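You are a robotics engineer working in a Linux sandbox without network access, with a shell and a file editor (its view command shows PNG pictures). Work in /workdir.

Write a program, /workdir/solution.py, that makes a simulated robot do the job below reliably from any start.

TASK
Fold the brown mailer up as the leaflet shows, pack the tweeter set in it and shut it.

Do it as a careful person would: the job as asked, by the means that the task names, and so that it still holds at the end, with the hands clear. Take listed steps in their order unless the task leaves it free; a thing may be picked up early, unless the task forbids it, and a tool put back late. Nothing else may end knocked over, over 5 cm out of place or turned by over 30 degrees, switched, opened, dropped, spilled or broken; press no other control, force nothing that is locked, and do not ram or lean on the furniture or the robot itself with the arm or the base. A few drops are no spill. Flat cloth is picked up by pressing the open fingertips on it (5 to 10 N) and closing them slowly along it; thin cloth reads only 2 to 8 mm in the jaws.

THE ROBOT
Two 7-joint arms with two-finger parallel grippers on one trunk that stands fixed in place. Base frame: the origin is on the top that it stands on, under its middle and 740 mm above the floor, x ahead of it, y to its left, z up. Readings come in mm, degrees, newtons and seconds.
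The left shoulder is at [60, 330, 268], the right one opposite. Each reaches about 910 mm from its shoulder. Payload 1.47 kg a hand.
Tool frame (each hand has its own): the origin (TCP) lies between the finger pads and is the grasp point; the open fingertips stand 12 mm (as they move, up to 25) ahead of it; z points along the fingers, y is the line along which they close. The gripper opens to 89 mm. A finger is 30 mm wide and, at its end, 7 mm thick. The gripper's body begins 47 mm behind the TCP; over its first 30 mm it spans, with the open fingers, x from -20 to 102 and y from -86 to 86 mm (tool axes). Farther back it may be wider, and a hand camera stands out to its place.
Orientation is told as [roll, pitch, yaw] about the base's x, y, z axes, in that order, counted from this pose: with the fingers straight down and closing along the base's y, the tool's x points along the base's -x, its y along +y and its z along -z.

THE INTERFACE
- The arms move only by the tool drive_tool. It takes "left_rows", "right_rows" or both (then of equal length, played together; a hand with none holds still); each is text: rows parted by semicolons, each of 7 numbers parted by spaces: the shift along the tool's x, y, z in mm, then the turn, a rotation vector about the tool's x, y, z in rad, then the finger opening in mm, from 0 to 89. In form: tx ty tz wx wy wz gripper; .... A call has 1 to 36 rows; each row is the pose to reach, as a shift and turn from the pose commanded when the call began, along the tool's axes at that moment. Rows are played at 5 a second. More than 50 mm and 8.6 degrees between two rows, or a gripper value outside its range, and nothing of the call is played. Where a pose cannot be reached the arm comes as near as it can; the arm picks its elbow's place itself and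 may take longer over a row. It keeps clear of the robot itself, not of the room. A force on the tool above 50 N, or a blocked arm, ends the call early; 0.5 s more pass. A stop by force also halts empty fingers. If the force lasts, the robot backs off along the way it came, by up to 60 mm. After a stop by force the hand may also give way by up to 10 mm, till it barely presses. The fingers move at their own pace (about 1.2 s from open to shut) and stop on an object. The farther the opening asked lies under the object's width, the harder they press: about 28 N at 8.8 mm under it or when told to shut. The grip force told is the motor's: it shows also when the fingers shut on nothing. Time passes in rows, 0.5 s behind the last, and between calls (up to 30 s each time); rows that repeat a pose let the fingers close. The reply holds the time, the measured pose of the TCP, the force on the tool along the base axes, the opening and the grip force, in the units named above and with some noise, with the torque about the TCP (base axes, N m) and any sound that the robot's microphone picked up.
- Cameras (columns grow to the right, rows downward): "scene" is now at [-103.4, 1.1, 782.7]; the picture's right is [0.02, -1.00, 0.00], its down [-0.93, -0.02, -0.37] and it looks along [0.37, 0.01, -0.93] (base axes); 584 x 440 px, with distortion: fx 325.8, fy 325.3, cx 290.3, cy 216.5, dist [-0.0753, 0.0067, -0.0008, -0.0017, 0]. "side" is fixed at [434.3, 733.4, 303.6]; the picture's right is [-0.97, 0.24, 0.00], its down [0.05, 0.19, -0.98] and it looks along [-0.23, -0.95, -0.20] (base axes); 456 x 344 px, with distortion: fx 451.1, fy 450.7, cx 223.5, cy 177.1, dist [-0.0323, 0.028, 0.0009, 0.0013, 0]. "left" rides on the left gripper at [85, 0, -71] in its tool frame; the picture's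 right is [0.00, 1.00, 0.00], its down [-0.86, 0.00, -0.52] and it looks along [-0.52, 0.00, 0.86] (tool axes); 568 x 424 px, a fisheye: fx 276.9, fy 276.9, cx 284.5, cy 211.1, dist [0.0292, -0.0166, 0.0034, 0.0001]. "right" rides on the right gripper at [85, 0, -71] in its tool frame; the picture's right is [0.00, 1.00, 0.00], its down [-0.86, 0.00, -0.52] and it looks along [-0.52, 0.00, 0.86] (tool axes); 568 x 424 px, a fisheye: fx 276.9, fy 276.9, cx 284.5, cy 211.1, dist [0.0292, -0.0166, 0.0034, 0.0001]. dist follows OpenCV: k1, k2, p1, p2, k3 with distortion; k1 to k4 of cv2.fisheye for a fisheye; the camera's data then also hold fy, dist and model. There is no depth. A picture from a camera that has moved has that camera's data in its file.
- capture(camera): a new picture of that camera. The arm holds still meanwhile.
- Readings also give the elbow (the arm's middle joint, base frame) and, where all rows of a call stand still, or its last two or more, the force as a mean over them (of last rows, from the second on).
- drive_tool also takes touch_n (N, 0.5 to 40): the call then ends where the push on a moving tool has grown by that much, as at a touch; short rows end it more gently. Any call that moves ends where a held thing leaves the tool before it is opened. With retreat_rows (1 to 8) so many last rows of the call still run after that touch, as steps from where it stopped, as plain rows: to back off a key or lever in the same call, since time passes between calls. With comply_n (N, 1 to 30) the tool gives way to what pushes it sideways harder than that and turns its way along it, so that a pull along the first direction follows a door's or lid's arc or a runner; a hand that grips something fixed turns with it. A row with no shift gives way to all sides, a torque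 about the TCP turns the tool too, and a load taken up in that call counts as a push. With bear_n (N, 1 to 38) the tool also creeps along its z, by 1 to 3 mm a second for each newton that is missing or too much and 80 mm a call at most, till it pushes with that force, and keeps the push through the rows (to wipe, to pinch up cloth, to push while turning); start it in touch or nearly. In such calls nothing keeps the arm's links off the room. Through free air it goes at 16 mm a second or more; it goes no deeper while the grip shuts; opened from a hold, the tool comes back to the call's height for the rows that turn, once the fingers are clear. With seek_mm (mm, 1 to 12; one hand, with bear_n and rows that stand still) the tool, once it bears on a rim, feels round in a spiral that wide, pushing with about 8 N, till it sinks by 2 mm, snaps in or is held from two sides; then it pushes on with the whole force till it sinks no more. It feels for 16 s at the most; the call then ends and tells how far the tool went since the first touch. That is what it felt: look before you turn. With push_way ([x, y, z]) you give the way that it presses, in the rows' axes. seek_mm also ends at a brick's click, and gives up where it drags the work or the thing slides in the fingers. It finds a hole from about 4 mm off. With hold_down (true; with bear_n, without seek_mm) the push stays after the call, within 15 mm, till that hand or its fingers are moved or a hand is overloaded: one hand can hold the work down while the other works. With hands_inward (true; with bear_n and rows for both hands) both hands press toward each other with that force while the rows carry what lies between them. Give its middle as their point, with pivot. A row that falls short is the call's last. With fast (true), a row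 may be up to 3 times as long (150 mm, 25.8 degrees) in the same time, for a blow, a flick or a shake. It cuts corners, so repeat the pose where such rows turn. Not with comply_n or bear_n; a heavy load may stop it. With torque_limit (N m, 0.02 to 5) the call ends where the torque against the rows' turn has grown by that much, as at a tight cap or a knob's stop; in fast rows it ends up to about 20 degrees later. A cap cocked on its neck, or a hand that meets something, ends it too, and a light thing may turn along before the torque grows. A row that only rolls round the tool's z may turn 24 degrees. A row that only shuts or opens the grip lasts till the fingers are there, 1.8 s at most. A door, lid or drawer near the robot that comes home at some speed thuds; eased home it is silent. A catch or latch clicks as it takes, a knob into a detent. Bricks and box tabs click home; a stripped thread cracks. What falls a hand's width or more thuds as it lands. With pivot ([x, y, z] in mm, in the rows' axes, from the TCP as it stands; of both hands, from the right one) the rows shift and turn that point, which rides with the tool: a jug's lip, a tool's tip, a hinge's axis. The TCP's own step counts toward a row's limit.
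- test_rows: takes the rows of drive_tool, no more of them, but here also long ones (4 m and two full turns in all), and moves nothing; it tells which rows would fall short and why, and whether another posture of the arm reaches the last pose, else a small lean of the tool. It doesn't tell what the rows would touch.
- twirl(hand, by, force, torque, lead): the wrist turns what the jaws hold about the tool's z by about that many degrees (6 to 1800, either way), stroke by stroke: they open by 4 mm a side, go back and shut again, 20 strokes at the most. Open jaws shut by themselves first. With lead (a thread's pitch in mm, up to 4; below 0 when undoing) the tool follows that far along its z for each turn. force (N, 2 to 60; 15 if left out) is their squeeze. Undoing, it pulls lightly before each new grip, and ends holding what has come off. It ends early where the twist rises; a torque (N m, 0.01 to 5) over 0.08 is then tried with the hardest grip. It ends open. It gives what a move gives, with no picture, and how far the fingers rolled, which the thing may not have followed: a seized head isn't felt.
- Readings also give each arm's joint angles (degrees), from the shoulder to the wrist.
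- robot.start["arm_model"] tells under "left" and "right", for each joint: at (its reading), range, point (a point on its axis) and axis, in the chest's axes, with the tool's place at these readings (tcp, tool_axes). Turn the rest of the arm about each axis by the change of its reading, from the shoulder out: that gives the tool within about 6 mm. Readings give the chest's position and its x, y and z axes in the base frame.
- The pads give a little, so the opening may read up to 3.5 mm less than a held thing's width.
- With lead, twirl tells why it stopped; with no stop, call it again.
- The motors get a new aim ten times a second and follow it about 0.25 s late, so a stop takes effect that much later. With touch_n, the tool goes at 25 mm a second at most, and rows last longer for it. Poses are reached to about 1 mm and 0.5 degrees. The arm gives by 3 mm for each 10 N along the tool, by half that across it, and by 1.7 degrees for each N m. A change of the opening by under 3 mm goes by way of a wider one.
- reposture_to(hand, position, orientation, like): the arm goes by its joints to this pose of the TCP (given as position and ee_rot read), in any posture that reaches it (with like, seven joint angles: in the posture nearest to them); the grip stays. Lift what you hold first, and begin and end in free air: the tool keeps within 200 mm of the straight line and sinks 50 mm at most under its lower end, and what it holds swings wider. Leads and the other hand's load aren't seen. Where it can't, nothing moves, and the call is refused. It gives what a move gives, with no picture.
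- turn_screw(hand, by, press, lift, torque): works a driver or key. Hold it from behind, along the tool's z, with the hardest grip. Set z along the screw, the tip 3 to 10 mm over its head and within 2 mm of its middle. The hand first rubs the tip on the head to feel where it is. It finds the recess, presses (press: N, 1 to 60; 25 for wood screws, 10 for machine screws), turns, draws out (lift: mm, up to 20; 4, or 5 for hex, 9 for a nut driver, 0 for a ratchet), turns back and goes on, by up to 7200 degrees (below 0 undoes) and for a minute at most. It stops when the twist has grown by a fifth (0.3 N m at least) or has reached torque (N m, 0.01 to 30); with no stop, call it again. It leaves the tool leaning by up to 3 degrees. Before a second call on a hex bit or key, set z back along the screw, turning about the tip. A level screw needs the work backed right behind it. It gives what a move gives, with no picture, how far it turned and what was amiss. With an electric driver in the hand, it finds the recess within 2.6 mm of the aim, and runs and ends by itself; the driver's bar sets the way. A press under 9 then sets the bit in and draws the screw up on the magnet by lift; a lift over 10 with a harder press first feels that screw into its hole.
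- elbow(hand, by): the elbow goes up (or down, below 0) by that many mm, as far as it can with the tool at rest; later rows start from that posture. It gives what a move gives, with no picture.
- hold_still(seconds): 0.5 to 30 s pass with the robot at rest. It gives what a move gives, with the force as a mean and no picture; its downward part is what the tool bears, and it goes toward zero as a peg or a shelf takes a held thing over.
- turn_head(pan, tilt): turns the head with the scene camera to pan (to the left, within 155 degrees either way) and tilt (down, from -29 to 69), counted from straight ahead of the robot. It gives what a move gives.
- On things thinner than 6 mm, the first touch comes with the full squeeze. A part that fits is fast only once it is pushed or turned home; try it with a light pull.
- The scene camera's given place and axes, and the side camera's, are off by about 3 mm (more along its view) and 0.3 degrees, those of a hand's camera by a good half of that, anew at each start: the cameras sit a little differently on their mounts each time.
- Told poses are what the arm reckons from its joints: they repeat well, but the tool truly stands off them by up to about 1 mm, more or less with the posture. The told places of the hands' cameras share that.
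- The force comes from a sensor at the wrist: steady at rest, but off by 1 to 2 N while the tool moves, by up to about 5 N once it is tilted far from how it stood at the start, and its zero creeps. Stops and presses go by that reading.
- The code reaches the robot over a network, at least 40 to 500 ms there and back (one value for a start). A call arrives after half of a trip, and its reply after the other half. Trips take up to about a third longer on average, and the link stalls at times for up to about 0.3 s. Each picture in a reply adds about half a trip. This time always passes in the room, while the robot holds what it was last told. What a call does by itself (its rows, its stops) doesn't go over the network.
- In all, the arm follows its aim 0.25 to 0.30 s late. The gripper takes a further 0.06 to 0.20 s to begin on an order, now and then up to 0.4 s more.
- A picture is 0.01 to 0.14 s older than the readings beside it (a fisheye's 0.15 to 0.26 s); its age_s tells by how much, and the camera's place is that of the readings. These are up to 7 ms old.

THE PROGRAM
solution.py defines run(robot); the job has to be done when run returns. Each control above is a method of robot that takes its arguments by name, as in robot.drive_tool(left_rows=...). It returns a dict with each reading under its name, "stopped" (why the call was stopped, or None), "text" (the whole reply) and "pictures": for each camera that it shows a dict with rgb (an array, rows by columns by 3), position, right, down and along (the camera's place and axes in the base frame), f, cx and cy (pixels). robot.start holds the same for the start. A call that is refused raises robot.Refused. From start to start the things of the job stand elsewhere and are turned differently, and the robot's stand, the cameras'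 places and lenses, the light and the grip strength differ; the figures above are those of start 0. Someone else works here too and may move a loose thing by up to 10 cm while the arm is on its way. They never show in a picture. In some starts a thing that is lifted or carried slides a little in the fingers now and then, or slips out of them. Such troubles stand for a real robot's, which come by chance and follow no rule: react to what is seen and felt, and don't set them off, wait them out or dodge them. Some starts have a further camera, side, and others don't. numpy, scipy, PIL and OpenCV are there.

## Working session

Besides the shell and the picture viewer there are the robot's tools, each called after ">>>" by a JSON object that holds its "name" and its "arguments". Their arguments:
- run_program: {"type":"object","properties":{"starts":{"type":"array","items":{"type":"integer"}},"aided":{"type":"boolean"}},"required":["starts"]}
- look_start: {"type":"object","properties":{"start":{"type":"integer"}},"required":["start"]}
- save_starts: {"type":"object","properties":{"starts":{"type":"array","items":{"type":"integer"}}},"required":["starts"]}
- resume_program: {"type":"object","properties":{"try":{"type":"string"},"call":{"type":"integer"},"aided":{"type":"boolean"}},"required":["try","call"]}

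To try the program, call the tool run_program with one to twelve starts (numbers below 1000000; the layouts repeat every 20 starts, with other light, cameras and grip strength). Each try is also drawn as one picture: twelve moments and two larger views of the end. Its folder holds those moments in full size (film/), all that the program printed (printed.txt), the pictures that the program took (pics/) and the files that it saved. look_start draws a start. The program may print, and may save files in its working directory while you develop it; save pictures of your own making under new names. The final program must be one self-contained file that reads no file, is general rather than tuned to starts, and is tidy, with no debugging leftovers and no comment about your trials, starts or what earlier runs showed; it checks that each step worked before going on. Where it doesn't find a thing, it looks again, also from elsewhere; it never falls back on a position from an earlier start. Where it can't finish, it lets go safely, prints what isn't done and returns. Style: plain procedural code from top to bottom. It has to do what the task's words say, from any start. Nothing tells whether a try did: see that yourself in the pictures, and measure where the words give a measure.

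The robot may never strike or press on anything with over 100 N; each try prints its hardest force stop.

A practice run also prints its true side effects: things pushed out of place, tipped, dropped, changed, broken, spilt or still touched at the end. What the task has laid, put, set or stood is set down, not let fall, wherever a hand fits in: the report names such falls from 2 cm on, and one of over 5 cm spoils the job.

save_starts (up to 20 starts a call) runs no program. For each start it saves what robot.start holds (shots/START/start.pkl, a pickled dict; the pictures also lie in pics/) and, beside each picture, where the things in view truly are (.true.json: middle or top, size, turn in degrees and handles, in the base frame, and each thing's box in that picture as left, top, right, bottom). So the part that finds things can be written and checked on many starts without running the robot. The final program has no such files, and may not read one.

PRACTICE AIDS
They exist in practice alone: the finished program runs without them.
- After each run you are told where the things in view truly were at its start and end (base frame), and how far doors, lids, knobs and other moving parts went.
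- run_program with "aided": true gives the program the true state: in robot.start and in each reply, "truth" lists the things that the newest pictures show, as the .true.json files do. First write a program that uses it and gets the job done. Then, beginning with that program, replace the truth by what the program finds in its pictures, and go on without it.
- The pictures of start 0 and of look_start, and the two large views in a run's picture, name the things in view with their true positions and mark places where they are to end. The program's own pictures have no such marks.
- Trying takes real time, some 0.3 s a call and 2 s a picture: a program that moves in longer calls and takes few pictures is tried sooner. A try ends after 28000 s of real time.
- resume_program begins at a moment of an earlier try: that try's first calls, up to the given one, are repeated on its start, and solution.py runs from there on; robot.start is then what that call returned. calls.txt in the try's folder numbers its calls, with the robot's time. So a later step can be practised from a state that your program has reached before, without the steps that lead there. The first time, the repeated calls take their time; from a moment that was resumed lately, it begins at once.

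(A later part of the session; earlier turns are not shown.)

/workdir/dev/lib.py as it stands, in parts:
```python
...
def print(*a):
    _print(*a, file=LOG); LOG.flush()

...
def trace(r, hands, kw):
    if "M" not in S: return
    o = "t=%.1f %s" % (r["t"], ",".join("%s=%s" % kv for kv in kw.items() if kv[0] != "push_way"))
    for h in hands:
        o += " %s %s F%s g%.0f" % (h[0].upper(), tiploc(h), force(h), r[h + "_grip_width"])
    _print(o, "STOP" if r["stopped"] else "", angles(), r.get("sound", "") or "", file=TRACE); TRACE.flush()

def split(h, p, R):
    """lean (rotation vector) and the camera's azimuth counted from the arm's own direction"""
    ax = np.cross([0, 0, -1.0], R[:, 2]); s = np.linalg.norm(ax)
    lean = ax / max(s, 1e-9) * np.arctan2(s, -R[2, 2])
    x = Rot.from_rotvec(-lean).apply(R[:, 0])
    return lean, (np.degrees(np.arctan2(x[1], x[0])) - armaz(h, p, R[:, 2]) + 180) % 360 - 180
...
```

```bash
cd /workdir; python3 - <<'EOF'
import re
calls={l.split()[1]:l.split()[0] for l in open('runs/042_start7/calls.txt') if len(l.split())>2}
for l in open('runs/042_start7/trace.txt'):
    t=l.split()[0][2:]; c=int(calls.get(t,0))
    if 264<=c<=277 or 299<=c<=311 or c>=343: print(c,re.sub(r' +',' ',l.split(' tilt')[0])[:150])
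EOF
```

```text
264 t=490.7 R [ 59. -11.6 17.8] F[ 0.7 -0.1 -1. ] g32 M=[230.0, -50.0, 2.0] -90
265 t=491.5 R [ 58.8 -11.4 18.1] F[ 0.7 -0.3 -1. ] g32 M=[230.0, -50.0, 2.0] -90
266 t=493.8 touch_n=3 R [ 57.9 -10.8 6.1] F[ 0.7 -0.3 -0.5] g32 STOP M=[230.0, -50.0, 2.0] -90
267 t=494.9 R [57.6 -9.3 4.9] F[ 3.2 -5. 24.8] g34 M=[230.0, -50.0, 2.0] -90
268 t=496.1 R [ 57.5 -10.2 5. ] F[ 3. -2.4 25.1] g34 M=[230.0, -50.0, 2.0] -90
269 t=497.3 R [ 57.5 -10.6 5. ] F[ 2.2 -1.2 24.2] g34 M=[230.0, -50.0, 2.0] -90
270 t=498.5 R [ 57.4 -10.8 5.1] F[ 1.3 -0.7 25.9] g34 M=[230.0, -50.0, 2.0] -90
271 t=503.7 L [-206.7 80.6 251.4] F[ 0.1 -0.1 -0.7] g0 M=[230.0, -50.0, 2.0] -90
272 t=507.7 L [-155.7 125.3 250.9] F[-0.1 -0.3 -0.4] g0 M=[230.0, -50.0, 2.0] -90
273 t=508.9 L [-155.3 125.3 134.1] F[ 0.1 -0. -0.3] g0 M=[230.0, -50.0, 2.0] -90
274 t=510.1 L [-139.6 100.6 43.5] F[ 0.2 -0. -0.3] g0 M=[230.0, -50.0, 2.0] -90
275 t=510.9 L [-139.7 100.7 43.7] F[ 0.1 -0.1 -0.3] g0 M=[230.0, -50.0, 2.0] -90
276 t=511.7 L [-130.5 98.8 12.6] F[ 0.1 0.2 -0.4] g0 M=[230.0, -50.0, 2.0] -90
277 t=514.7 L [-71.4 29. 13.8] F[-7.4 0.2 0. ] g0 M=[235.0, -52.0, 2.0] -93
299 t=562.1 L [-160.6 15.6 214.9] F[-0. 0.3 -0.6] g0 M=[235.0, -52.0, 2.0] -93
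300 t=562.9 L [-160.6 15.6 214.9] F[-0.2 0.3 -0.7] g0 M=[235.0, -52.0, 2.0] -93
301 t=566.0 L [-231.4 -0.8 70.2] F[ 0.4 0.1 -0.6] g0 M=[235.0, -52.0, 2.0] -93
302 t=567.1 L [-231.8 -0.7 8.3] F[-0. 0.6 -0.4] g0 M=[235.0, -52.0, 2.0] -93
303 t=567.9 L [-231.8 -0.6 8.1] F[-0.1 0.5 -0.3] g0 M=[235.0, -52.0, 2.0] -93
304 t=570.7 touch_n=2 L [-231.4 0.3 0.2] F[-0.4 0.4 -0.2] g0 STOP M=[235.0, -52.0, 2.0] -93
305 t=573.2 touch_n=3 L [-224. -0.1 0.2] F[-0.5 0.5 -0.2] g0 STOP M=[235.0, -52.0, 2.0] -93
306 t=574.2 L [-220.2 -0.3 0.2] F[-0.6 0.4 -0.1] g0 M=[235.0, -56.0, 2.0] -93
307 t=575.2 L [-216.5 0.2 0.2] F[-0.4 0.3 -0.5] g0 M=[235.0, -60.0, 2.0] -94
308 t=576.2 L [-212.8 -0.3 0.1] F[-0.7 0.3 -0.4] g0 M=[234.0, -63.0, 2.0] -93
309 t=577.2 L [-209.3 -0.4 0.3] F[-0.6 0.2 -0.4] g0 M=[234.0, -67.0, 2.0] -93
310 t=578.2 L [-205. 0.2 0.2] F[-0.8 0.3 0. ] g0 M=[234.0, -71.0, 2.0] -93
311 t=579.4 L [-204.3 0.5 9.7] F[-0.1 0.3 -0.7] g0 M=[234.0, -71.0, 2.0] -93
343 t=628.0 L [-88. -13.6 236.7] F[-0.2 0.3 -0.5] g30 M=[232.0, -69.0, 2.0] -90
344 t=629.1 R [ 57.8 -12.8 30.8] F[ 0.7 -0.3 -1.3] g32 M=[232.0, -69.0, 2.0] -90
345 t=630.0 R [ 57.6 -12.6 30.8] F[ 0.9 -0.5 -1.2] g32 M=[232.0, -69.0, 2.0] -90
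346 t=631.8 R [ 57.2 -11.7 255.8] F[ 0.9 -0.5 -1.2] g32 M=[232.0, -69.0, 2.0] -90
```

```bash
cd /workdir && cat dev/lib.py && cat dev/ops.py && cat solution.py
```

```text
import numpy as np, cv2, json, pickle
from scipy.spatial.transform import Rotation as Rot, Slerp
np.set_printoptions(suppress=True, precision=1, linewidth=160)
R0 = np.diag([-1.0, 1.0, -1.0])
HANDS = ("left", "right")
S = {}

def rot(axis, deg):
    v = np.eye(3)["xyz".index(axis)] if isinstance(axis, str) else np.asarray(axis, float) / np.linalg.norm(axis)
    return Rot.from_rotvec(v * np.radians(deg)).as_matrix()

def measured(hand):
    r = S["last"]
    return np.array(r[hand + "_position"], float), Rot.from_euler("xyz", r[hand + "_ee_rot"], degrees=True).as_matrix() @ R0

def begin(robot):
    S["robot"] = robot; S["last"] = robot.start; S["n"] = 0
    S["cmd"] = {h: measured(h) for h in HANDS}
    S["grip"] = {h: min(89, max(0, robot.start[h + "_grip_width"])) for h in HANDS}
    S["truth"] = {}
    note(robot.start)

def note(r):
    S["last"] = r
    for t in r.get("truth", None) or []:
        if isinstance(t, dict): S["truth"][t["name"]] = t
    return r

def steps(p0, R0_, p1, R1, mm, deg):
    ang = np.degrees(Rot.from_matrix(R0_.T @ R1).magnitude())
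    return max(1, int(np.ceil(max(np.linalg.norm(p1 - p0) / mm, ang / deg) - 1e-6)))

def expand(ways, mm=40, deg=8):
    """ways: {hand: [(p,R,g),...]} equal length; returns dense rows"""
    cur = {h: (S["cmd"][h][0], S["cmd"][h][1], S["grip"][h]) for h in ways}
    out = {h: [] for h in ways}
    for i in range(max(len(w) for w in ways.values())):
        nxt = {}
        for h, w in ways.items():
            p, R, g = w[min(i, len(w) - 1)]
            nxt[h] = (cur[h][0] if p is None else np.asarray(p, float), cur[h][1] if R is None else R, cur[h][2] if g is None else g)
        n = max(steps(*cur[h][:2], *nxt[h][:2], mm, deg) for h in ways)
        for h in ways:
            a, b = cur[h], nxt[h]
            w = Rot.from_matrix(a[1].T @ b[1]).as_rotvec()
            for k in range(1, n + 1):
                out[h].append((a[0] + (b[0] - a[0]) * k / n, a[1] @ Rot.from_rotvec(w * k / n).as_matrix(), a[2] + (b[2] - a[2]) * k / n))
        cur = nxt
    return out

def rows_text(hand, rows):
    p0, Rc = S["cmd"][hand]
    return "; ".join("%.2f %.2f %.2f %.5f %.5f %.5f %.1f" % (*(Rc.T @ (p - p0)), *Rot.from_matrix(Rc.T @ R).as_rotvec(), min(89, max(0, g))) for p, R, g in rows)

def drive(ways, mm=40, deg=8, **kw):
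    dense = expand(ways, mm, deg)
    n = len(next(iter(dense.values())))
    i = 0
    while i < n:
        j = min(n, i + 36)
        for h in dense:
            for k in range(i, j):
                if Rot.from_matrix(S["cmd"][h][1].T @ dense[h][k][1]).magnitude() > 2.8:
                    j = min(j, k); break
        before = dict(S["cmd"])
        args = {h + "_rows": rows_text(h, dense[h][i:j]) for h in dense}
        r = note(S["robot"].drive_tool(**args, **kw))
        S["n"] += 1
        trace(r, list(dense), kw)
        for h in dense:
            p, R, g = dense[h][j - 1]
            S["grip"][h] = g
            S["cmd"][h] = (p, R)
            if r["stopped"] or "bear_n" in kw or "comply_n" in kw:
                pm, Rm = measured(h)
                moved = np.linalg.norm(p - before[h][0]) > 0.01 or "bear_n" in kw
                if moved:
                    f = Rm.T @ np.array(r[h + "_wrist_force"])
                    if "bear_n" in kw and not r["stopped"]:
                        d = R[:, 2] @ (pm - p) - 0.3 * f[2]
                        S["cmd"][h] = (p + R[:, 2] * d, R)
                    else:
                        line = [before[h]] + [x[:2] for x in dense[h][i:j]]
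                        best = None
                        for (a, Ra), (b, Rb) in zip(line, line[1:]):
                            t = np.clip((pm - a) @ (b - a) / ((b - a) @ (b - a) + 1e-9), 0, 1)
                            c = a + (b - a) * t
                            if best is None or np.linalg.norm(c - pm) < best[0]:
                                best = (np.linalg.norm(c - pm), c, Ra @ Rot.from_rotvec(Rot.from_matrix(Ra.T @ Rb).as_rotvec() * t).as_matrix())
                        S["cmd"][h] = best[1:]
            else:
                e = np.linalg.norm(measured(h)[0] - p)
                why = [l for l in r["text"].split("\n") if l.startswith(h) and "out of reach" in l]
                if why or e > 9: print("  !! off", h, measured(h)[0] - p, why)
                if why:
                    S["cmd"][h] = measured(h)
                    if e > 6: raise SystemExit("short")
        if r["stopped"]:
            if "touch_n" not in kw: print("  stopped:", r["stopped"][:90])
            if "held thing left" in r["stopped"] and not S.get("carrying"):
                rest = {}
                for h in dense:
                    k = int(np.argmin([np.linalg.norm(x[0] - measured(h)[0]) for x in dense[h][i:j]])) + i
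                    S["cmd"][h] = measured(h); rest[h] = k
                k = min(max(rest.values()) + 1, n - 1)
                return drive({h: dense[h][k:] for h in dense}, 48, 8.5, **kw)
            return r
        i = j
    return r

def go(hand, p=None, R=None, g=None, **kw):
    return drive({hand: [(p, R, g)]}, **kw)

def down(yaw):
    return rot("z", yaw) @ R0

def show(tag=""):
    r = S["last"]
    print(tag, "t=%.1f" % r["t"], " ".join("%s p=%s r=%s F=%s g=%.1f" % (h[0], np.array(r[h + "_position"]), np.array(r[h + "_ee_rot"]), np.array(r[h + "_wrist_force"]), r[h + "_grip_width"]) for h in HANDS))

def snap(cam):
    r = S["robot"].capture(camera=cam)
    if "left_position" in r: note(r)
    else:
        for t in r.get("truth", None) or []: S["truth"][t["name"]] = t
    return r["pictures"][cam]

from kin import *
import io
LOG = open("log.txt", "w")
_print = print
def print(*a):
    _print(*a, file=LOG); LOG.flush()

def joints(hand):
    return np.array(S["last"][hand + "_joint angles"])

def repose(hand, p, R, q=None):
    p = np.asarray(p, float)
    if q is None: q, e = natural(hand, p, R)
    eul = Rot.from_matrix(R @ R0).as_euler("xyz", degrees=True)
    r = note(S["robot"].reposture_to(hand=hand, position=[float(v) for v in p], orientation=[float(v) for v in eul], like=[float(v) for v in q]))
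    S["cmd"][hand] = (p, R) if np.linalg.norm(measured(hand)[0] - p) < 2 else measured(hand)
    print("repose", hand, q, joints(hand), measured(hand)[0] - p, r["stopped"])
    return r

def tip(g):
    s = (g / 2 - 9) / 55
    return 12 + 55 * np.sqrt(1 - s * s) - 42.0

def axes(z, xhint):
    z = np.asarray(z, float) / np.linalg.norm(z)
    x = np.asarray(xhint, float); x = x - z * (x @ z); x /= np.linalg.norm(x)
    return np.column_stack([x, np.cross(z, x), z])

SHORT = {"front wall": "FW", "back wall": "BW", "left front ear": "lfe", "right front ear": "rfe", "left back ear": "lbe", "right back ear": "rbe", "left outer wall": "lo", "left wall top": "lt", "left inner wall": "li", "right outer wall": "ro", "right wall top": "rt", "right inner wall": "ri", "lid": "LID", "left lid wing": "lw", "right lid wing": "rw", "tuck flap": "TF"}
def angles():
    T = {t["name"]: t for t in S["last"].get("truth") or []}
    m = T.get("brown mailer")
    s = "" if not m else "M=%s %g tilt%g " % (m["centre"], m["yaw"], m["tilt"])
    return s + " ".join("%s=%g" % (v, T["brown mailer " + k]["now"]) for k, v in SHORT.items() if "brown mailer " + k in T and abs(T["brown mailer " + k]["now"]) > 0.4)

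def true_frame():
    m = S["truth"]["brown mailer"]
    S["M"] = (np.array([*m["centre"][:2], 0.0]), rot("z", m["yaw"]))
def W(p): return S["M"][0] + S["M"][1] @ np.asarray(p, float)
def V(v): return S["M"][1] @ np.asarray(v, float)
def Loc(p): return S["M"][1].T @ (np.asarray(p, float) - S["M"][0])
def tool(z, x): return axes(V(z), V(x))
def at(p, R, g=0, off=(0, 0, 0)):
    """pose with the fingertips' middle (plus off, tool axes) at mailer point p"""
    return W(p) - R @ (np.array([0, 0, tip(g)]) + off), R, g
def rep(tag="", hands=HANDS):
    if S.get("quiet"): return
    r = S["last"]
    o = ""
    for h in hands:
        p, R = measured(h)
        o += " %s tip=%s F=%s" % (h[0].upper(), Loc(p + R[:, 2] * tip(r[h + "_grip_width"])), S["M"][1].T @ np.array(r[h + "_wrist_force"]))
    print("@%.1f" % r["t"], tag, o, "|", angles(), "|", r.get("sound", "") or "")

def sync(hand):
    r = drive({hand: [(None, None, None)]})
    S["cmd"][hand] = measured(hand)
def tiploc(h):
    p, R = measured(h)
    return Loc(p + R[:, 2] * tip(S["last"][h + "_grip_width"]))
def hold(h, p, R, n=10, g=0):
    go(h, *at(np.add(p, [0, 0, 15]), R, g))
    go(h, *at(np.add(p, [0, 0, -5]), R, g), touch_n=3, mm=2)
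    way = [float(v) for v in R.T @ [0, 0, -1]]
    p0 = S["cmd"][h]
    drive({h: [(None, None, None)] * 5}, bear_n=n, hold_down=True, push_way=way)
    S["cmd"][h] = (np.r_[p0[0][:2], measured(h)[0][2] - 0.3 * n], p0[1])
def still(h, n=3):
    return drive({h: [(None, None, None)] * n})

def vert(az=0, lean=(0, 0)):
    """tool pointing down, camera toward azimuth az; the wrist leans by lean=(deg toward +x, deg toward +y)"""
    return axes([-np.tan(np.radians(lean[0])), -np.tan(np.radians(lean[1])), -1], [np.cos(np.radians(az)), np.sin(np.radians(az)), 0])
def tipat(p, R, g=0, off=(0, 0, 0)):
    return np.asarray(p, float) - R @ (np.array([0, 0, tip(g)]) + off), R, g
HOME = {"left": np.array([300, 230, 260.0]), "right": np.array([300, -230, 260.0])}
def go_home(g=0):
    order = sorted(HANDS, key=lambda h: -measured(h)[0][1] * (1 if h == "left" else -1))
    for h in order:
        repose(h, HOME[h], vert(0))
    drive({h: [(None, None, g)] * 6 for h in HANDS})

def ltool(cam, lean=(0, 0)):
    """tool in the mailer frame: camera toward cam (x,y); wrist leans by (deg toward +x, deg toward +y)"""
    return S["M"][1] @ axes([-np.tan(np.radians(lean[0])), -np.tan(np.radians(lean[1])), -1], [*cam, 0])
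def face(p, R, n, g=0):
    """pose with the bottom edge of the finger face that looks along n (mailer frame) at p"""
    return at(p, R, g, np.array([0, (7 + g / 2) * np.sign(R[:, 1] @ V([*n, 0])), 0]))
def lift_off(h, dz=100):
    go(h, measured(h)[0] + [0, 0, 0], None) if False else None
    go(h, S["cmd"][h][0] + [0, 0, dz]); sync(h)
def force(h): return S["M"][1].T @ np.array(S["last"][h + "_wrist_force"])

TRACE = open("trace.txt", "w")
def trace(r, hands, kw):
    if "M" not in S: return
    o = "t=%.1f %s" % (r["t"], ",".join("%s=%s" % kv for kv in kw.items() if kv[0] != "push_way"))
    for h in hands:
        o += " %s %s F%s g%.0f" % (h[0].upper(), tiploc(h), force(h), r[h + "_grip_width"])
    _print(o, "STOP" if r["stopped"] else "", angles(), r.get("sound", "") or "", file=TRACE); TRACE.flush()

def split(h, p, R):
    """lean (rotation vector) and the camera's azimuth counted from the arm's own direction"""
    ax = np.cross([0, 0, -1.0], R[:, 2]); s = np.linalg.norm(ax)
    lean = ax / max(s, 1e-9) * np.arctan2(s, -R[2, 2])
    x = Rot.from_rotvec(-lean).apply(R[:, 0])
    return lean, (np.degrees(np.arctan2(x[1], x[0])) - armaz(h, p, R[:, 2]) + 180) % 360 - 180
def armaz(h, p, z):
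    w = p - 247 * z
    return np.degrees(np.arctan2(w[1] - (330 if h == "left" else -330), w[0] - 60))
def flight(h, p, R, g, start=None):
    p0, Ra = start or S["cmd"][h]
    (l0, a0), (l1, a1) = split(h, p0, Ra), split(h, p, R)
    n = int(abs(a1 - a0) / 30) + 1; out = []
    for u in np.arange(1, n + 1) / n:
        q = p0 + (p - p0) * u; L = Rot.from_rotvec(l0 + (l1 - l0) * u).as_matrix()
        out.append((q, L @ vert(a0 + (a1 - a0) * u + armaz(h, q, -L[:, 2])), g))
    return out
def fly(h, p, R, g=0):
    return drive({h: flight(h, p, R, g)})
from lib import *
from lib import print
import geo
def gap(): return geo.dist(geo.cloud(*measured('left'),S['grip']['left']),*measured('right'),S['grip']['right'])
def side(p,R,n,g=0):
    """pose with the bottom edge of the fingers' side that looks along n (mailer frame) at p"""
    return at(p,R,g,np.array([15*np.sign(R[:,0]@V([*n[:2],0])),0,0]))
def travel(h,p,R,g=0,z=245):
    """up, across and down"""
    p0,Ra=S['cmd'][h]; top=z+tip(0)
    if p0[2]<top: go(h,np.r_[p0[:2],top])
    fly(h,np.r_[p[:2],max(top,p[2])],R,g)
    if p[2]<top: go(h,p,R,g)
def hold(h,p,R,n,g=0):
    travel(h,*at([*p,18],R,g)); sync(h); f0=force(h)
    go(h,*at([*p,-3],R,g),touch_n=3,mm=2)
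    for i in range(4):
        f=force(h)-f0
        if abs(f[2]-n)<3 and np.hypot(*f[:2])<1.2: break
        drive({h:[(S['cmd'][h][0]+V([0.45*f[0],0.45*f[1],0.3*(f[2]-n)]),None,None)]*3}); print('  load',force(h)-f0)
def unhold(h,up=110,aside=(0,0)):
    go(h,S['cmd'][h][0]+[0,0,25],mm=10); sync(h)
    go(h,S['cmd'][h][0]+V([*aside,up-25]))
def press_edge(h,n3,P,f0):
    r=go(h,S['cmd'][h][0]+V(n3)*14,touch_n=min(P,3),mm=1)
    for i in range(5):
        f=-(force(h)-f0)@n3
        if f>P*0.85: break
        drive({h:[(S['cmd'][h][0]+V(n3)*min(5,(P-f)/2.8),None,None)]*2})
    rep('  push %.1f'%f,[h])
def edge_fold(h,p,n,L,P,tops,R,Rlate,r=43):
    """lift the flap whose free edge is at p (n: toward the crease, L away) and fold it to top degrees"""
    n3=np.array([*n,0.]); up=np.array([0,0,1.]); p=np.array([*p,0.]); crease=p+[0,0,1.5]+n3*L
    drive({h:[side(p-7*n3+[0,0,100],R,n),side(p-7*n3+[0,0,8],R,n)]}); sync(h); f0=force(h)
    go(h,*side(p-7*n3+[0,0,-3],R,n),touch_n=2,mm=1)
    low=S['cmd'][h][0]
    press_edge(h,n3,P,f0); p0=S['cmd'][h][0]
    arc=lambda a,slack=0,drop=0:(p0+V(n3*(L*(1-np.cos(np.radians(a)))-slack)+up*(L*np.sin(np.radians(a))-drop)),R,0)
    drive({h:[arc(a) for a in (8,16,24,30)]}); rep('first',[h])
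    drive({h:[(low+[0,0,15],R,0),(low,R,0)]}); rep('low',[h])
    press_edge(h,n3,P*0.5,f0); p0=S['cmd'][h][0]
    def late(a):
        t=np.radians(a); u=np.interp(a,[50,100],[0,1]); RR=R@Rot.from_rotvec(u*Rot.from_matrix(R.T@Rlate).as_rotvec()).as_matrix()
        if a<90: return side(crease-n3*(L*np.cos(t)-np.interp(a,[20,60],[P*0.17,0.5]))+up*(L*np.sin(t)-(L-r)),RR,n)
        return side(crease-n3*(r*np.cos(t)-0.5*np.sin(t))+up*(r*np.sin(t)-1.5*np.cos(t)),RR,n)
    drive({h:[late(a) for a in (20,26,33,40,50)]}); rep('early',[h]); back=50
    for top in tops:
        drive({h:[late(a) for a in np.arange(back+10,top,10)]+[late(top)]*2}); rep('top',[h])
        back=top*0.5-15
        drive({h:[late(a) for a in np.arange(top,back,-12)]+[late(back)]}); rep('back',[h])
    drive({h:[(late(back)[0]+V(-n3*10+up*10),None,None),(late(back)[0]+V(-n3*10+up*90),None,None)]}); sync(h); rep('off',[h])
def fold_front():
    true_frame()
    hold('left',[42,40],ltool([1,0],(0,25)),30); rep('hold'); true_frame()
    edge_fold('right',[42,-109.7],(0,1),53.2,18,[150,158,162,163],ltool([0,-1],(10,0)),ltool([0,-1],(15,-10)))
    unhold('left')
def raise_flap():
    true_frame()
    go('left',*at([0,285,130],ltool([0,1],(12,0))))
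    hold('right',[10,150],ltool([1,0],(0,-22)),30); rep('hold'); true_frame()
    edge_fold('left',[10,265],(0,-1),45.8,18,[120],ltool([0,1],(12,0)),ltool([0,1],(15,5)),36)
    unhold('right')
def raise_back():
    true_frame()
    hold('right',[78,-15],ltool([0,-1],(35,-5)),25); rep('hold'); true_frame()
    def pose(a,el,g,r=162.7,d=20):
        t=np.radians(a); R=S['M'][1]@rot('x',el-90)@axes([0,0,-1],[-1,0,0])
        c=np.array([0,56.5+r*np.cos(t),1.5+r*np.sin(t)]); u=np.array([0,np.cos(np.radians(el)),np.sin(np.radians(el))])
        return at(c+u*d,R,0)[:2]+(g,)
    fly('left',*pose(0,75,44,d=110)); go('left',*pose(0,70,44,d=60)); sync('left')
    drive({'left':[pose(0,68,44)]},mm=10); drive({'left':[pose(0,68,0)]}); rep('pinched',['left']); print(S['last']['left_grip_width'])
    el=lambda a: np.interp(a,[0,105,150],[70,80,105])
    for A in (np.arange(5,31,5),np.arange(36,61,6),np.arange(66,91,6),np.arange(95,106,5)):
        drive({'left':[pose(a,el(a),0,r=np.interp(a,[90,114],[162.7,161])) for a in A]}); rep('arc %g'%A[-1],['left'])
    print(gap())
    unhold('right',120,(90,-60)); rep('holder off',['left'])
    for A in (np.arange(110,131,4),np.arange(134,151,4)):
        drive({'left':[pose(a,el(a),0,r=161) for a in A]}); rep('arc %g'%A[-1],['left'])
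    lower_back()
def lid_pose(a,el,g,r=162.7,d=20):
    t=np.radians(a); R=S['M'][1]@rot('x',el-90)@axes([0,0,-1],[-1,0,0])
    c=np.array([0,56.5+r*np.cos(t),1.5+r*np.sin(t)]); u=np.array([0,np.cos(np.radians(el)),np.sin(np.radians(el))])
    return at(c+u*d,R,0)[:2]+(g,)
def lower_back():
    pose=lid_pose
    drive({'left':[pose(a,np.interp(a,[82,148],[82,105]),0,r=162) for a in np.arange(148,81,-6)]}); rep('back',['left'])
    drive({'left':[pose(82,82,40)]}); drive({'left':[pose(82,82,40,d=90)]}); sync('left'); rep('off')

def station(x,y,yaw): S['M']=(np.array([x,y,0.]),rot('z',yaw))
def carry(h,xm,cam,path,lean=0):
    """pinch the front wall and slide the box along path"""
    true_frame()
    R=S['M'][1]@rot('x',5)@axes([-np.tan(np.radians(lean)),0,-1],[cam,0,0]); R0_=S['M'][1].T@R
    c=np.array([xm,-59,28.])
    fly(h,*at(c+[0,-8,130],R,40)); go(h,*at(c+[0,-4,40],R,0)[:2],40); sync(h)
    go(h,*at(c,R,0)[:2],40); go(h,g=0); rep('FW pinched %.1f'%S['last'][h+'_grip_width'],[h])
    way=[]
    for st in path:
        station(*st); way.append(at(c+[0,0,0.5],S['M'][1]@R0_))
    drive({h:way},mm=15,deg=4); rep('carried',[h])
    go(h,g=40); go(h,S['cmd'][h][0]+V([0,-8,130])); sync(h); rep('off')

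def ear_pose(s,w,phi,z=13,back=0):
    r=np.interp(phi,[30,90],[46,36]) if w>0 else 35
    t=np.radians(phi); d=np.array([s*np.cos(t),-w*np.sin(t),0]); n=np.array([-s*np.sin(t),-w*np.cos(t),0])
    if w>0: R=ltool([-s*np.interp(phi,[30,90],[0,0.35]),-1],(s*np.interp(phi,[30,60,160],[36,31,33]),np.interp(phi,[30,70],[8,0])))
    else: R=ltool([0,-1],(s*np.interp(phi,[60,150],[0,10]),np.interp(phi,[0,90],[8,3])))
    Q=S['M'][1].T@R
    return at(np.array([95*s,58.5*w,z])+d*r-n*(1.5+back+(4*np.interp(phi,[30,90],[1,0]) if w<0 else 0)+15*abs(n@Q[:,0])+7*abs(n@Q[:,1])),R)
def ear(h,s,w,top=150,a0=-18):
    p,R,g=ear_pose(s,w,a0,back=10)
    (travel(h,p+V([25*s,25,120]),R) if w>0 else fly(h,p+V([0,0,60]),R)); go(h,p+V([10*s if w>0 else 0,0,30])); sync(h); go(h,p,R)
    drive({h:[ear_pose(s,w,a) for a in [a0,0,15,30,45,60,75,90,105,120,135,top]]}); rep('ear %d'%top,[h])
    wait(8); rep('dwell',[h])
    drive({h:[ear_pose(s,w,a) for a in (135,120,105,90,75)]}); rep('ear back',[h])
    if w>0: go(h,*at([140*s,0,75],ltool([0,-1],(15*s,0))))
    else: go(h,S['cmd'][h][0]+V([5*s,0,60]))
    sync(h); rep('off',[h])
def base_hold(h,s,n=25):
    true_frame(); hold(h,[-58*s,-11],ltool([-s,0],(-10*s,0)),n,32); rep('hold'); true_frame()
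def park(h,to,lean,flip=0):
    T=S['truth']['tweeter set']; c=np.array([*T['centre'][:2],12.]); az=(T['yaw']+90)%180-90+flip
    R=rot('z',az)@vert(0,(lean,0)); fly(h,*tipat(c+[0,0,150],R,89)); go(h,*tipat(c+[0,0,45],R,89)); sync(h); go(h,*tipat(c,R,57)[:2],89); go(h,g=45); print('grip',S['last'][h+'_grip_width'])
    go(h,tipat(c+[0,0,40],R,57)[0]); R=vert(0,(lean,0)); fly(h,tipat([*to,52],R,57)[0],R,45); go(h,tipat([*to,20],R,57)[0]);  go(h,tipat([*to,8],R,57)[0],touch_n=2,mm=3); go(h,g=89); go(h,tipat([*to,200],R,57)[0]); sync(h)

def chain_lift(h,s):
    """lift the side chain by its end and lay the inner wall over"""
    n=(-s,0); n3=np.array([-s,0,0.]); up=np.array([0,0,1.]); R=ltool([-s,0],(0,8)); p=np.array([208.5*s,0,0])
    fly(h,*side(p-8*n3+[0,0,70],R,n)); go(h,*side(p-8*n3+[0,0,8],R,n)); sync(h); f0=force(h)
    go(h,*side(p-8*n3+[0,0,-3],R,n),touch_n=2,mm=1)
    low=S['cmd'][h][0]
    def lift(A,a0,P):
        p0=S['cmd'][h][0]; more=0
        for a in A:
            t,t0=np.radians(a),np.radians(a0); L=110-more-np.interp(a-a0,[0,14],[0,1.8])
            go(h,p0+V(n3*(110*np.cos(t0)-L*np.cos(t))+up*(L*np.sin(t)-110*np.sin(t0))),mm=4)
            f=(force(h)-f0)@(up*np.sin(t)-n3*np.cos(t)); more+=np.clip((P-f)/4,-1,1); rep('lift %d P=%.1f'%(a,f),[h])
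    press_edge(h,n3,11,f0); lift((5,11,17,24),0,10)
    drive({h:[(low+[0,0,30],R,0),(low+[0,0,0.5],R,0)]}); rep('low',[h])
    press_edge(h,n3,3.5,f0); lift((12,20,32,48,66),6,2.5)
    def lead(x,z,turn=1,g=0,lean=0):
        R=ltool([-s*np.cos(turn*np.pi/2),-np.sin(turn*np.pi/2)],(lean*s,8*(1-turn))); Q=S['M'][1].T@R
        return at([s*(x+15*abs(Q[0,0])+(7+g/2)*abs(Q[0,1])),-12*turn,z+g/2*np.sin(np.radians(lean))],R,g)
    for P in ([(128,88,.33),(114,88,.67),(100,86,1)],[(85,84),(72,76)],[(64,66),(62,60)]):
        drive({h:[lead(*q) for q in P]},mm=12); rep('push %s'%(P[-1],),[h])
def straddle(s,xi,xo,z,lean=0):
    g=(xo-xi)/np.cos(np.radians(lean)); R=ltool([0,-1],(lean*s,0))
    return at([s*(xi+xo)/2,-12,z-g/2*np.sin(np.radians(lean))],R,g)
def heard(r):
    x=[l for l in r['text'].split('\n') if l.startswith('heard')]
    if x: print(x)
    return 'click' in ''.join(x)
def roll(h,s):
    drive({h:[straddle(s,69,69+g,60,g/3) for g in range(5,51,5)]}); rep('open',[h])
    for Q in (((75,112,60,16),(82,106,58,16),(85,103,55,16)),((85,103,51,16),)*3,((85,103,44,13),(82,103,34,8)),((76,102,22,0),),((80,100,24,0),),((85,99,28,0),),((90,98,31,0),),((93,97,33,0),),((93,97,24,0),),((95,95,16,0),)):
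        r=drive({h:[straddle(s,*q) for q in Q+Q[-1:]]},mm=5); rep('roll %s g=%.1f gf=%.1f'%(Q[-1],r[h+'_grip_width'],r[h+'_gripper_force']),[h])
        if heard(r) or force(h)[2]>30: break
def let_go(h,g=30,up=90):
    drive({h:[(None,None,g)]}); sync(h)
    go(h,S['cmd'][h][0]+[0,0,up]); rep('off',[h])
def slide_to(h,path):
    true_frame(); p,R=measured(h); pl,Rl=Loc(p),S['M'][1].T@R; way=[]
    for st in path:
        station(*st); way.append((W(pl)+[0,0,0.5],S['M'][1]@Rl,None))
    drive({h:way},mm=15,deg=4); rep('carried',[h])

def right_walls(h,s):
    R=ltool([0,-1],(5*s,5))
    drive({h:[side([60*s,-95,90],R,(0,1)),side([60*s,-90,35],R,(0,1))]}); sync(h)
    for y in (-58,):
        drive({h:[side([60*s,y,35],R,(0,1))]*2},mm=10); rep('FW push %d'%y,[h])
    drive({h:[side([60*s,-80,35],R,(0,1)),side([60*s,-80,100],R,(0,1))]}); rep('FW left',[h])
    R=ltool([0,-1],(10*s,0))
    drive({h:[side([120*s,-40,215],R,(0,-1)),side([120*s,165,215],R,(0,-1)),side([60*s,165,160],R,(0,-1))]}); sync(h)
    for y in (46,):
        drive({h:[side([60*s,y,160],R,(0,-1))]*2},mm=15); rep('BW push %d'%y,[h])
    drive({h:[side([60*s,120,160],R,(0,-1)),side([120*s,130,215],R,(0,-1))]}); rep('BW left',[h])
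    drive({h:[side([160*s,0,215],R,(0,-1))]}); sync(h)

def wait(sec):
    r=note(S['robot'].hold_still(seconds=sec)); return r
def press_back(top=160,held=False):
    true_frame()
    if not held: hold('right',[170,0],ltool([1,0],(10,0)),25,70); rep('hold'); true_frame()
    h='left'; R=ltool([-1,0],(-8,8))
    def lead(y,z): return at([30,y+7,z+1],R)
    def on(a,r,off=1.5):
        t,u=np.radians(a),np.radians(a+5)
        p=np.array([56.5,1.5])+min(r,53)*np.array([np.cos(t),np.sin(t)])+max(r-53,0)*np.array([np.cos(u),np.sin(u)])+off*np.array([np.sin(t),-np.cos(t)])
        return lead(*p)
    fly(h,*lead(165,230)); go(h,*lead(165,128)); sync(h)
    for P in ([(58,148),(75,148),(95,148),(110,145)],[(118,125),(125,100)],[(130,70),(134,52),(138,46)],[(145,44),(152,42)],[(top,41)]*2):
        drive({h:[on(*q) for q in P]},mm=12); rep('spiral %s'%(P[-1],),[h])
    for i in range(3):
        wait(3); rep('dwell',[h])
    drive({h:[on(*q) for q in [(150,43),(136,48),(125,100),(110,145),(95,148),(80,148)]]},mm=15); rep('back',[h])
    drive({h:[lead(100,160),lead(100,260)]}); sync(h); rep('off',[h])
    unhold('right')
import sys; sys.path.insert(0,'/workdir/dev')
from ops import *
from lib import print
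def run(robot):
    begin(robot); true_frame(); S['grip']['right']=0; S['grip']['left']=32
    go('right',S['cmd']['right'][0]+[0,0,1])
    unhold('left',250); go('left',S['cmd']['left'][0]+[30,120,0])
    slide_to('right',[(230,-50,-90)]); let_go('right')
    base_hold('right',-1,28)
    ear('left',-1,1,156,-18); true_frame()
    ear('left',-1,-1,150,-38); true_frame()
    right_walls('left',-1); true_frame()
    chain_lift('left',-1)
    roll('left',-1); let_go('left',30,220)
    unhold('right',250); rep('end')
```

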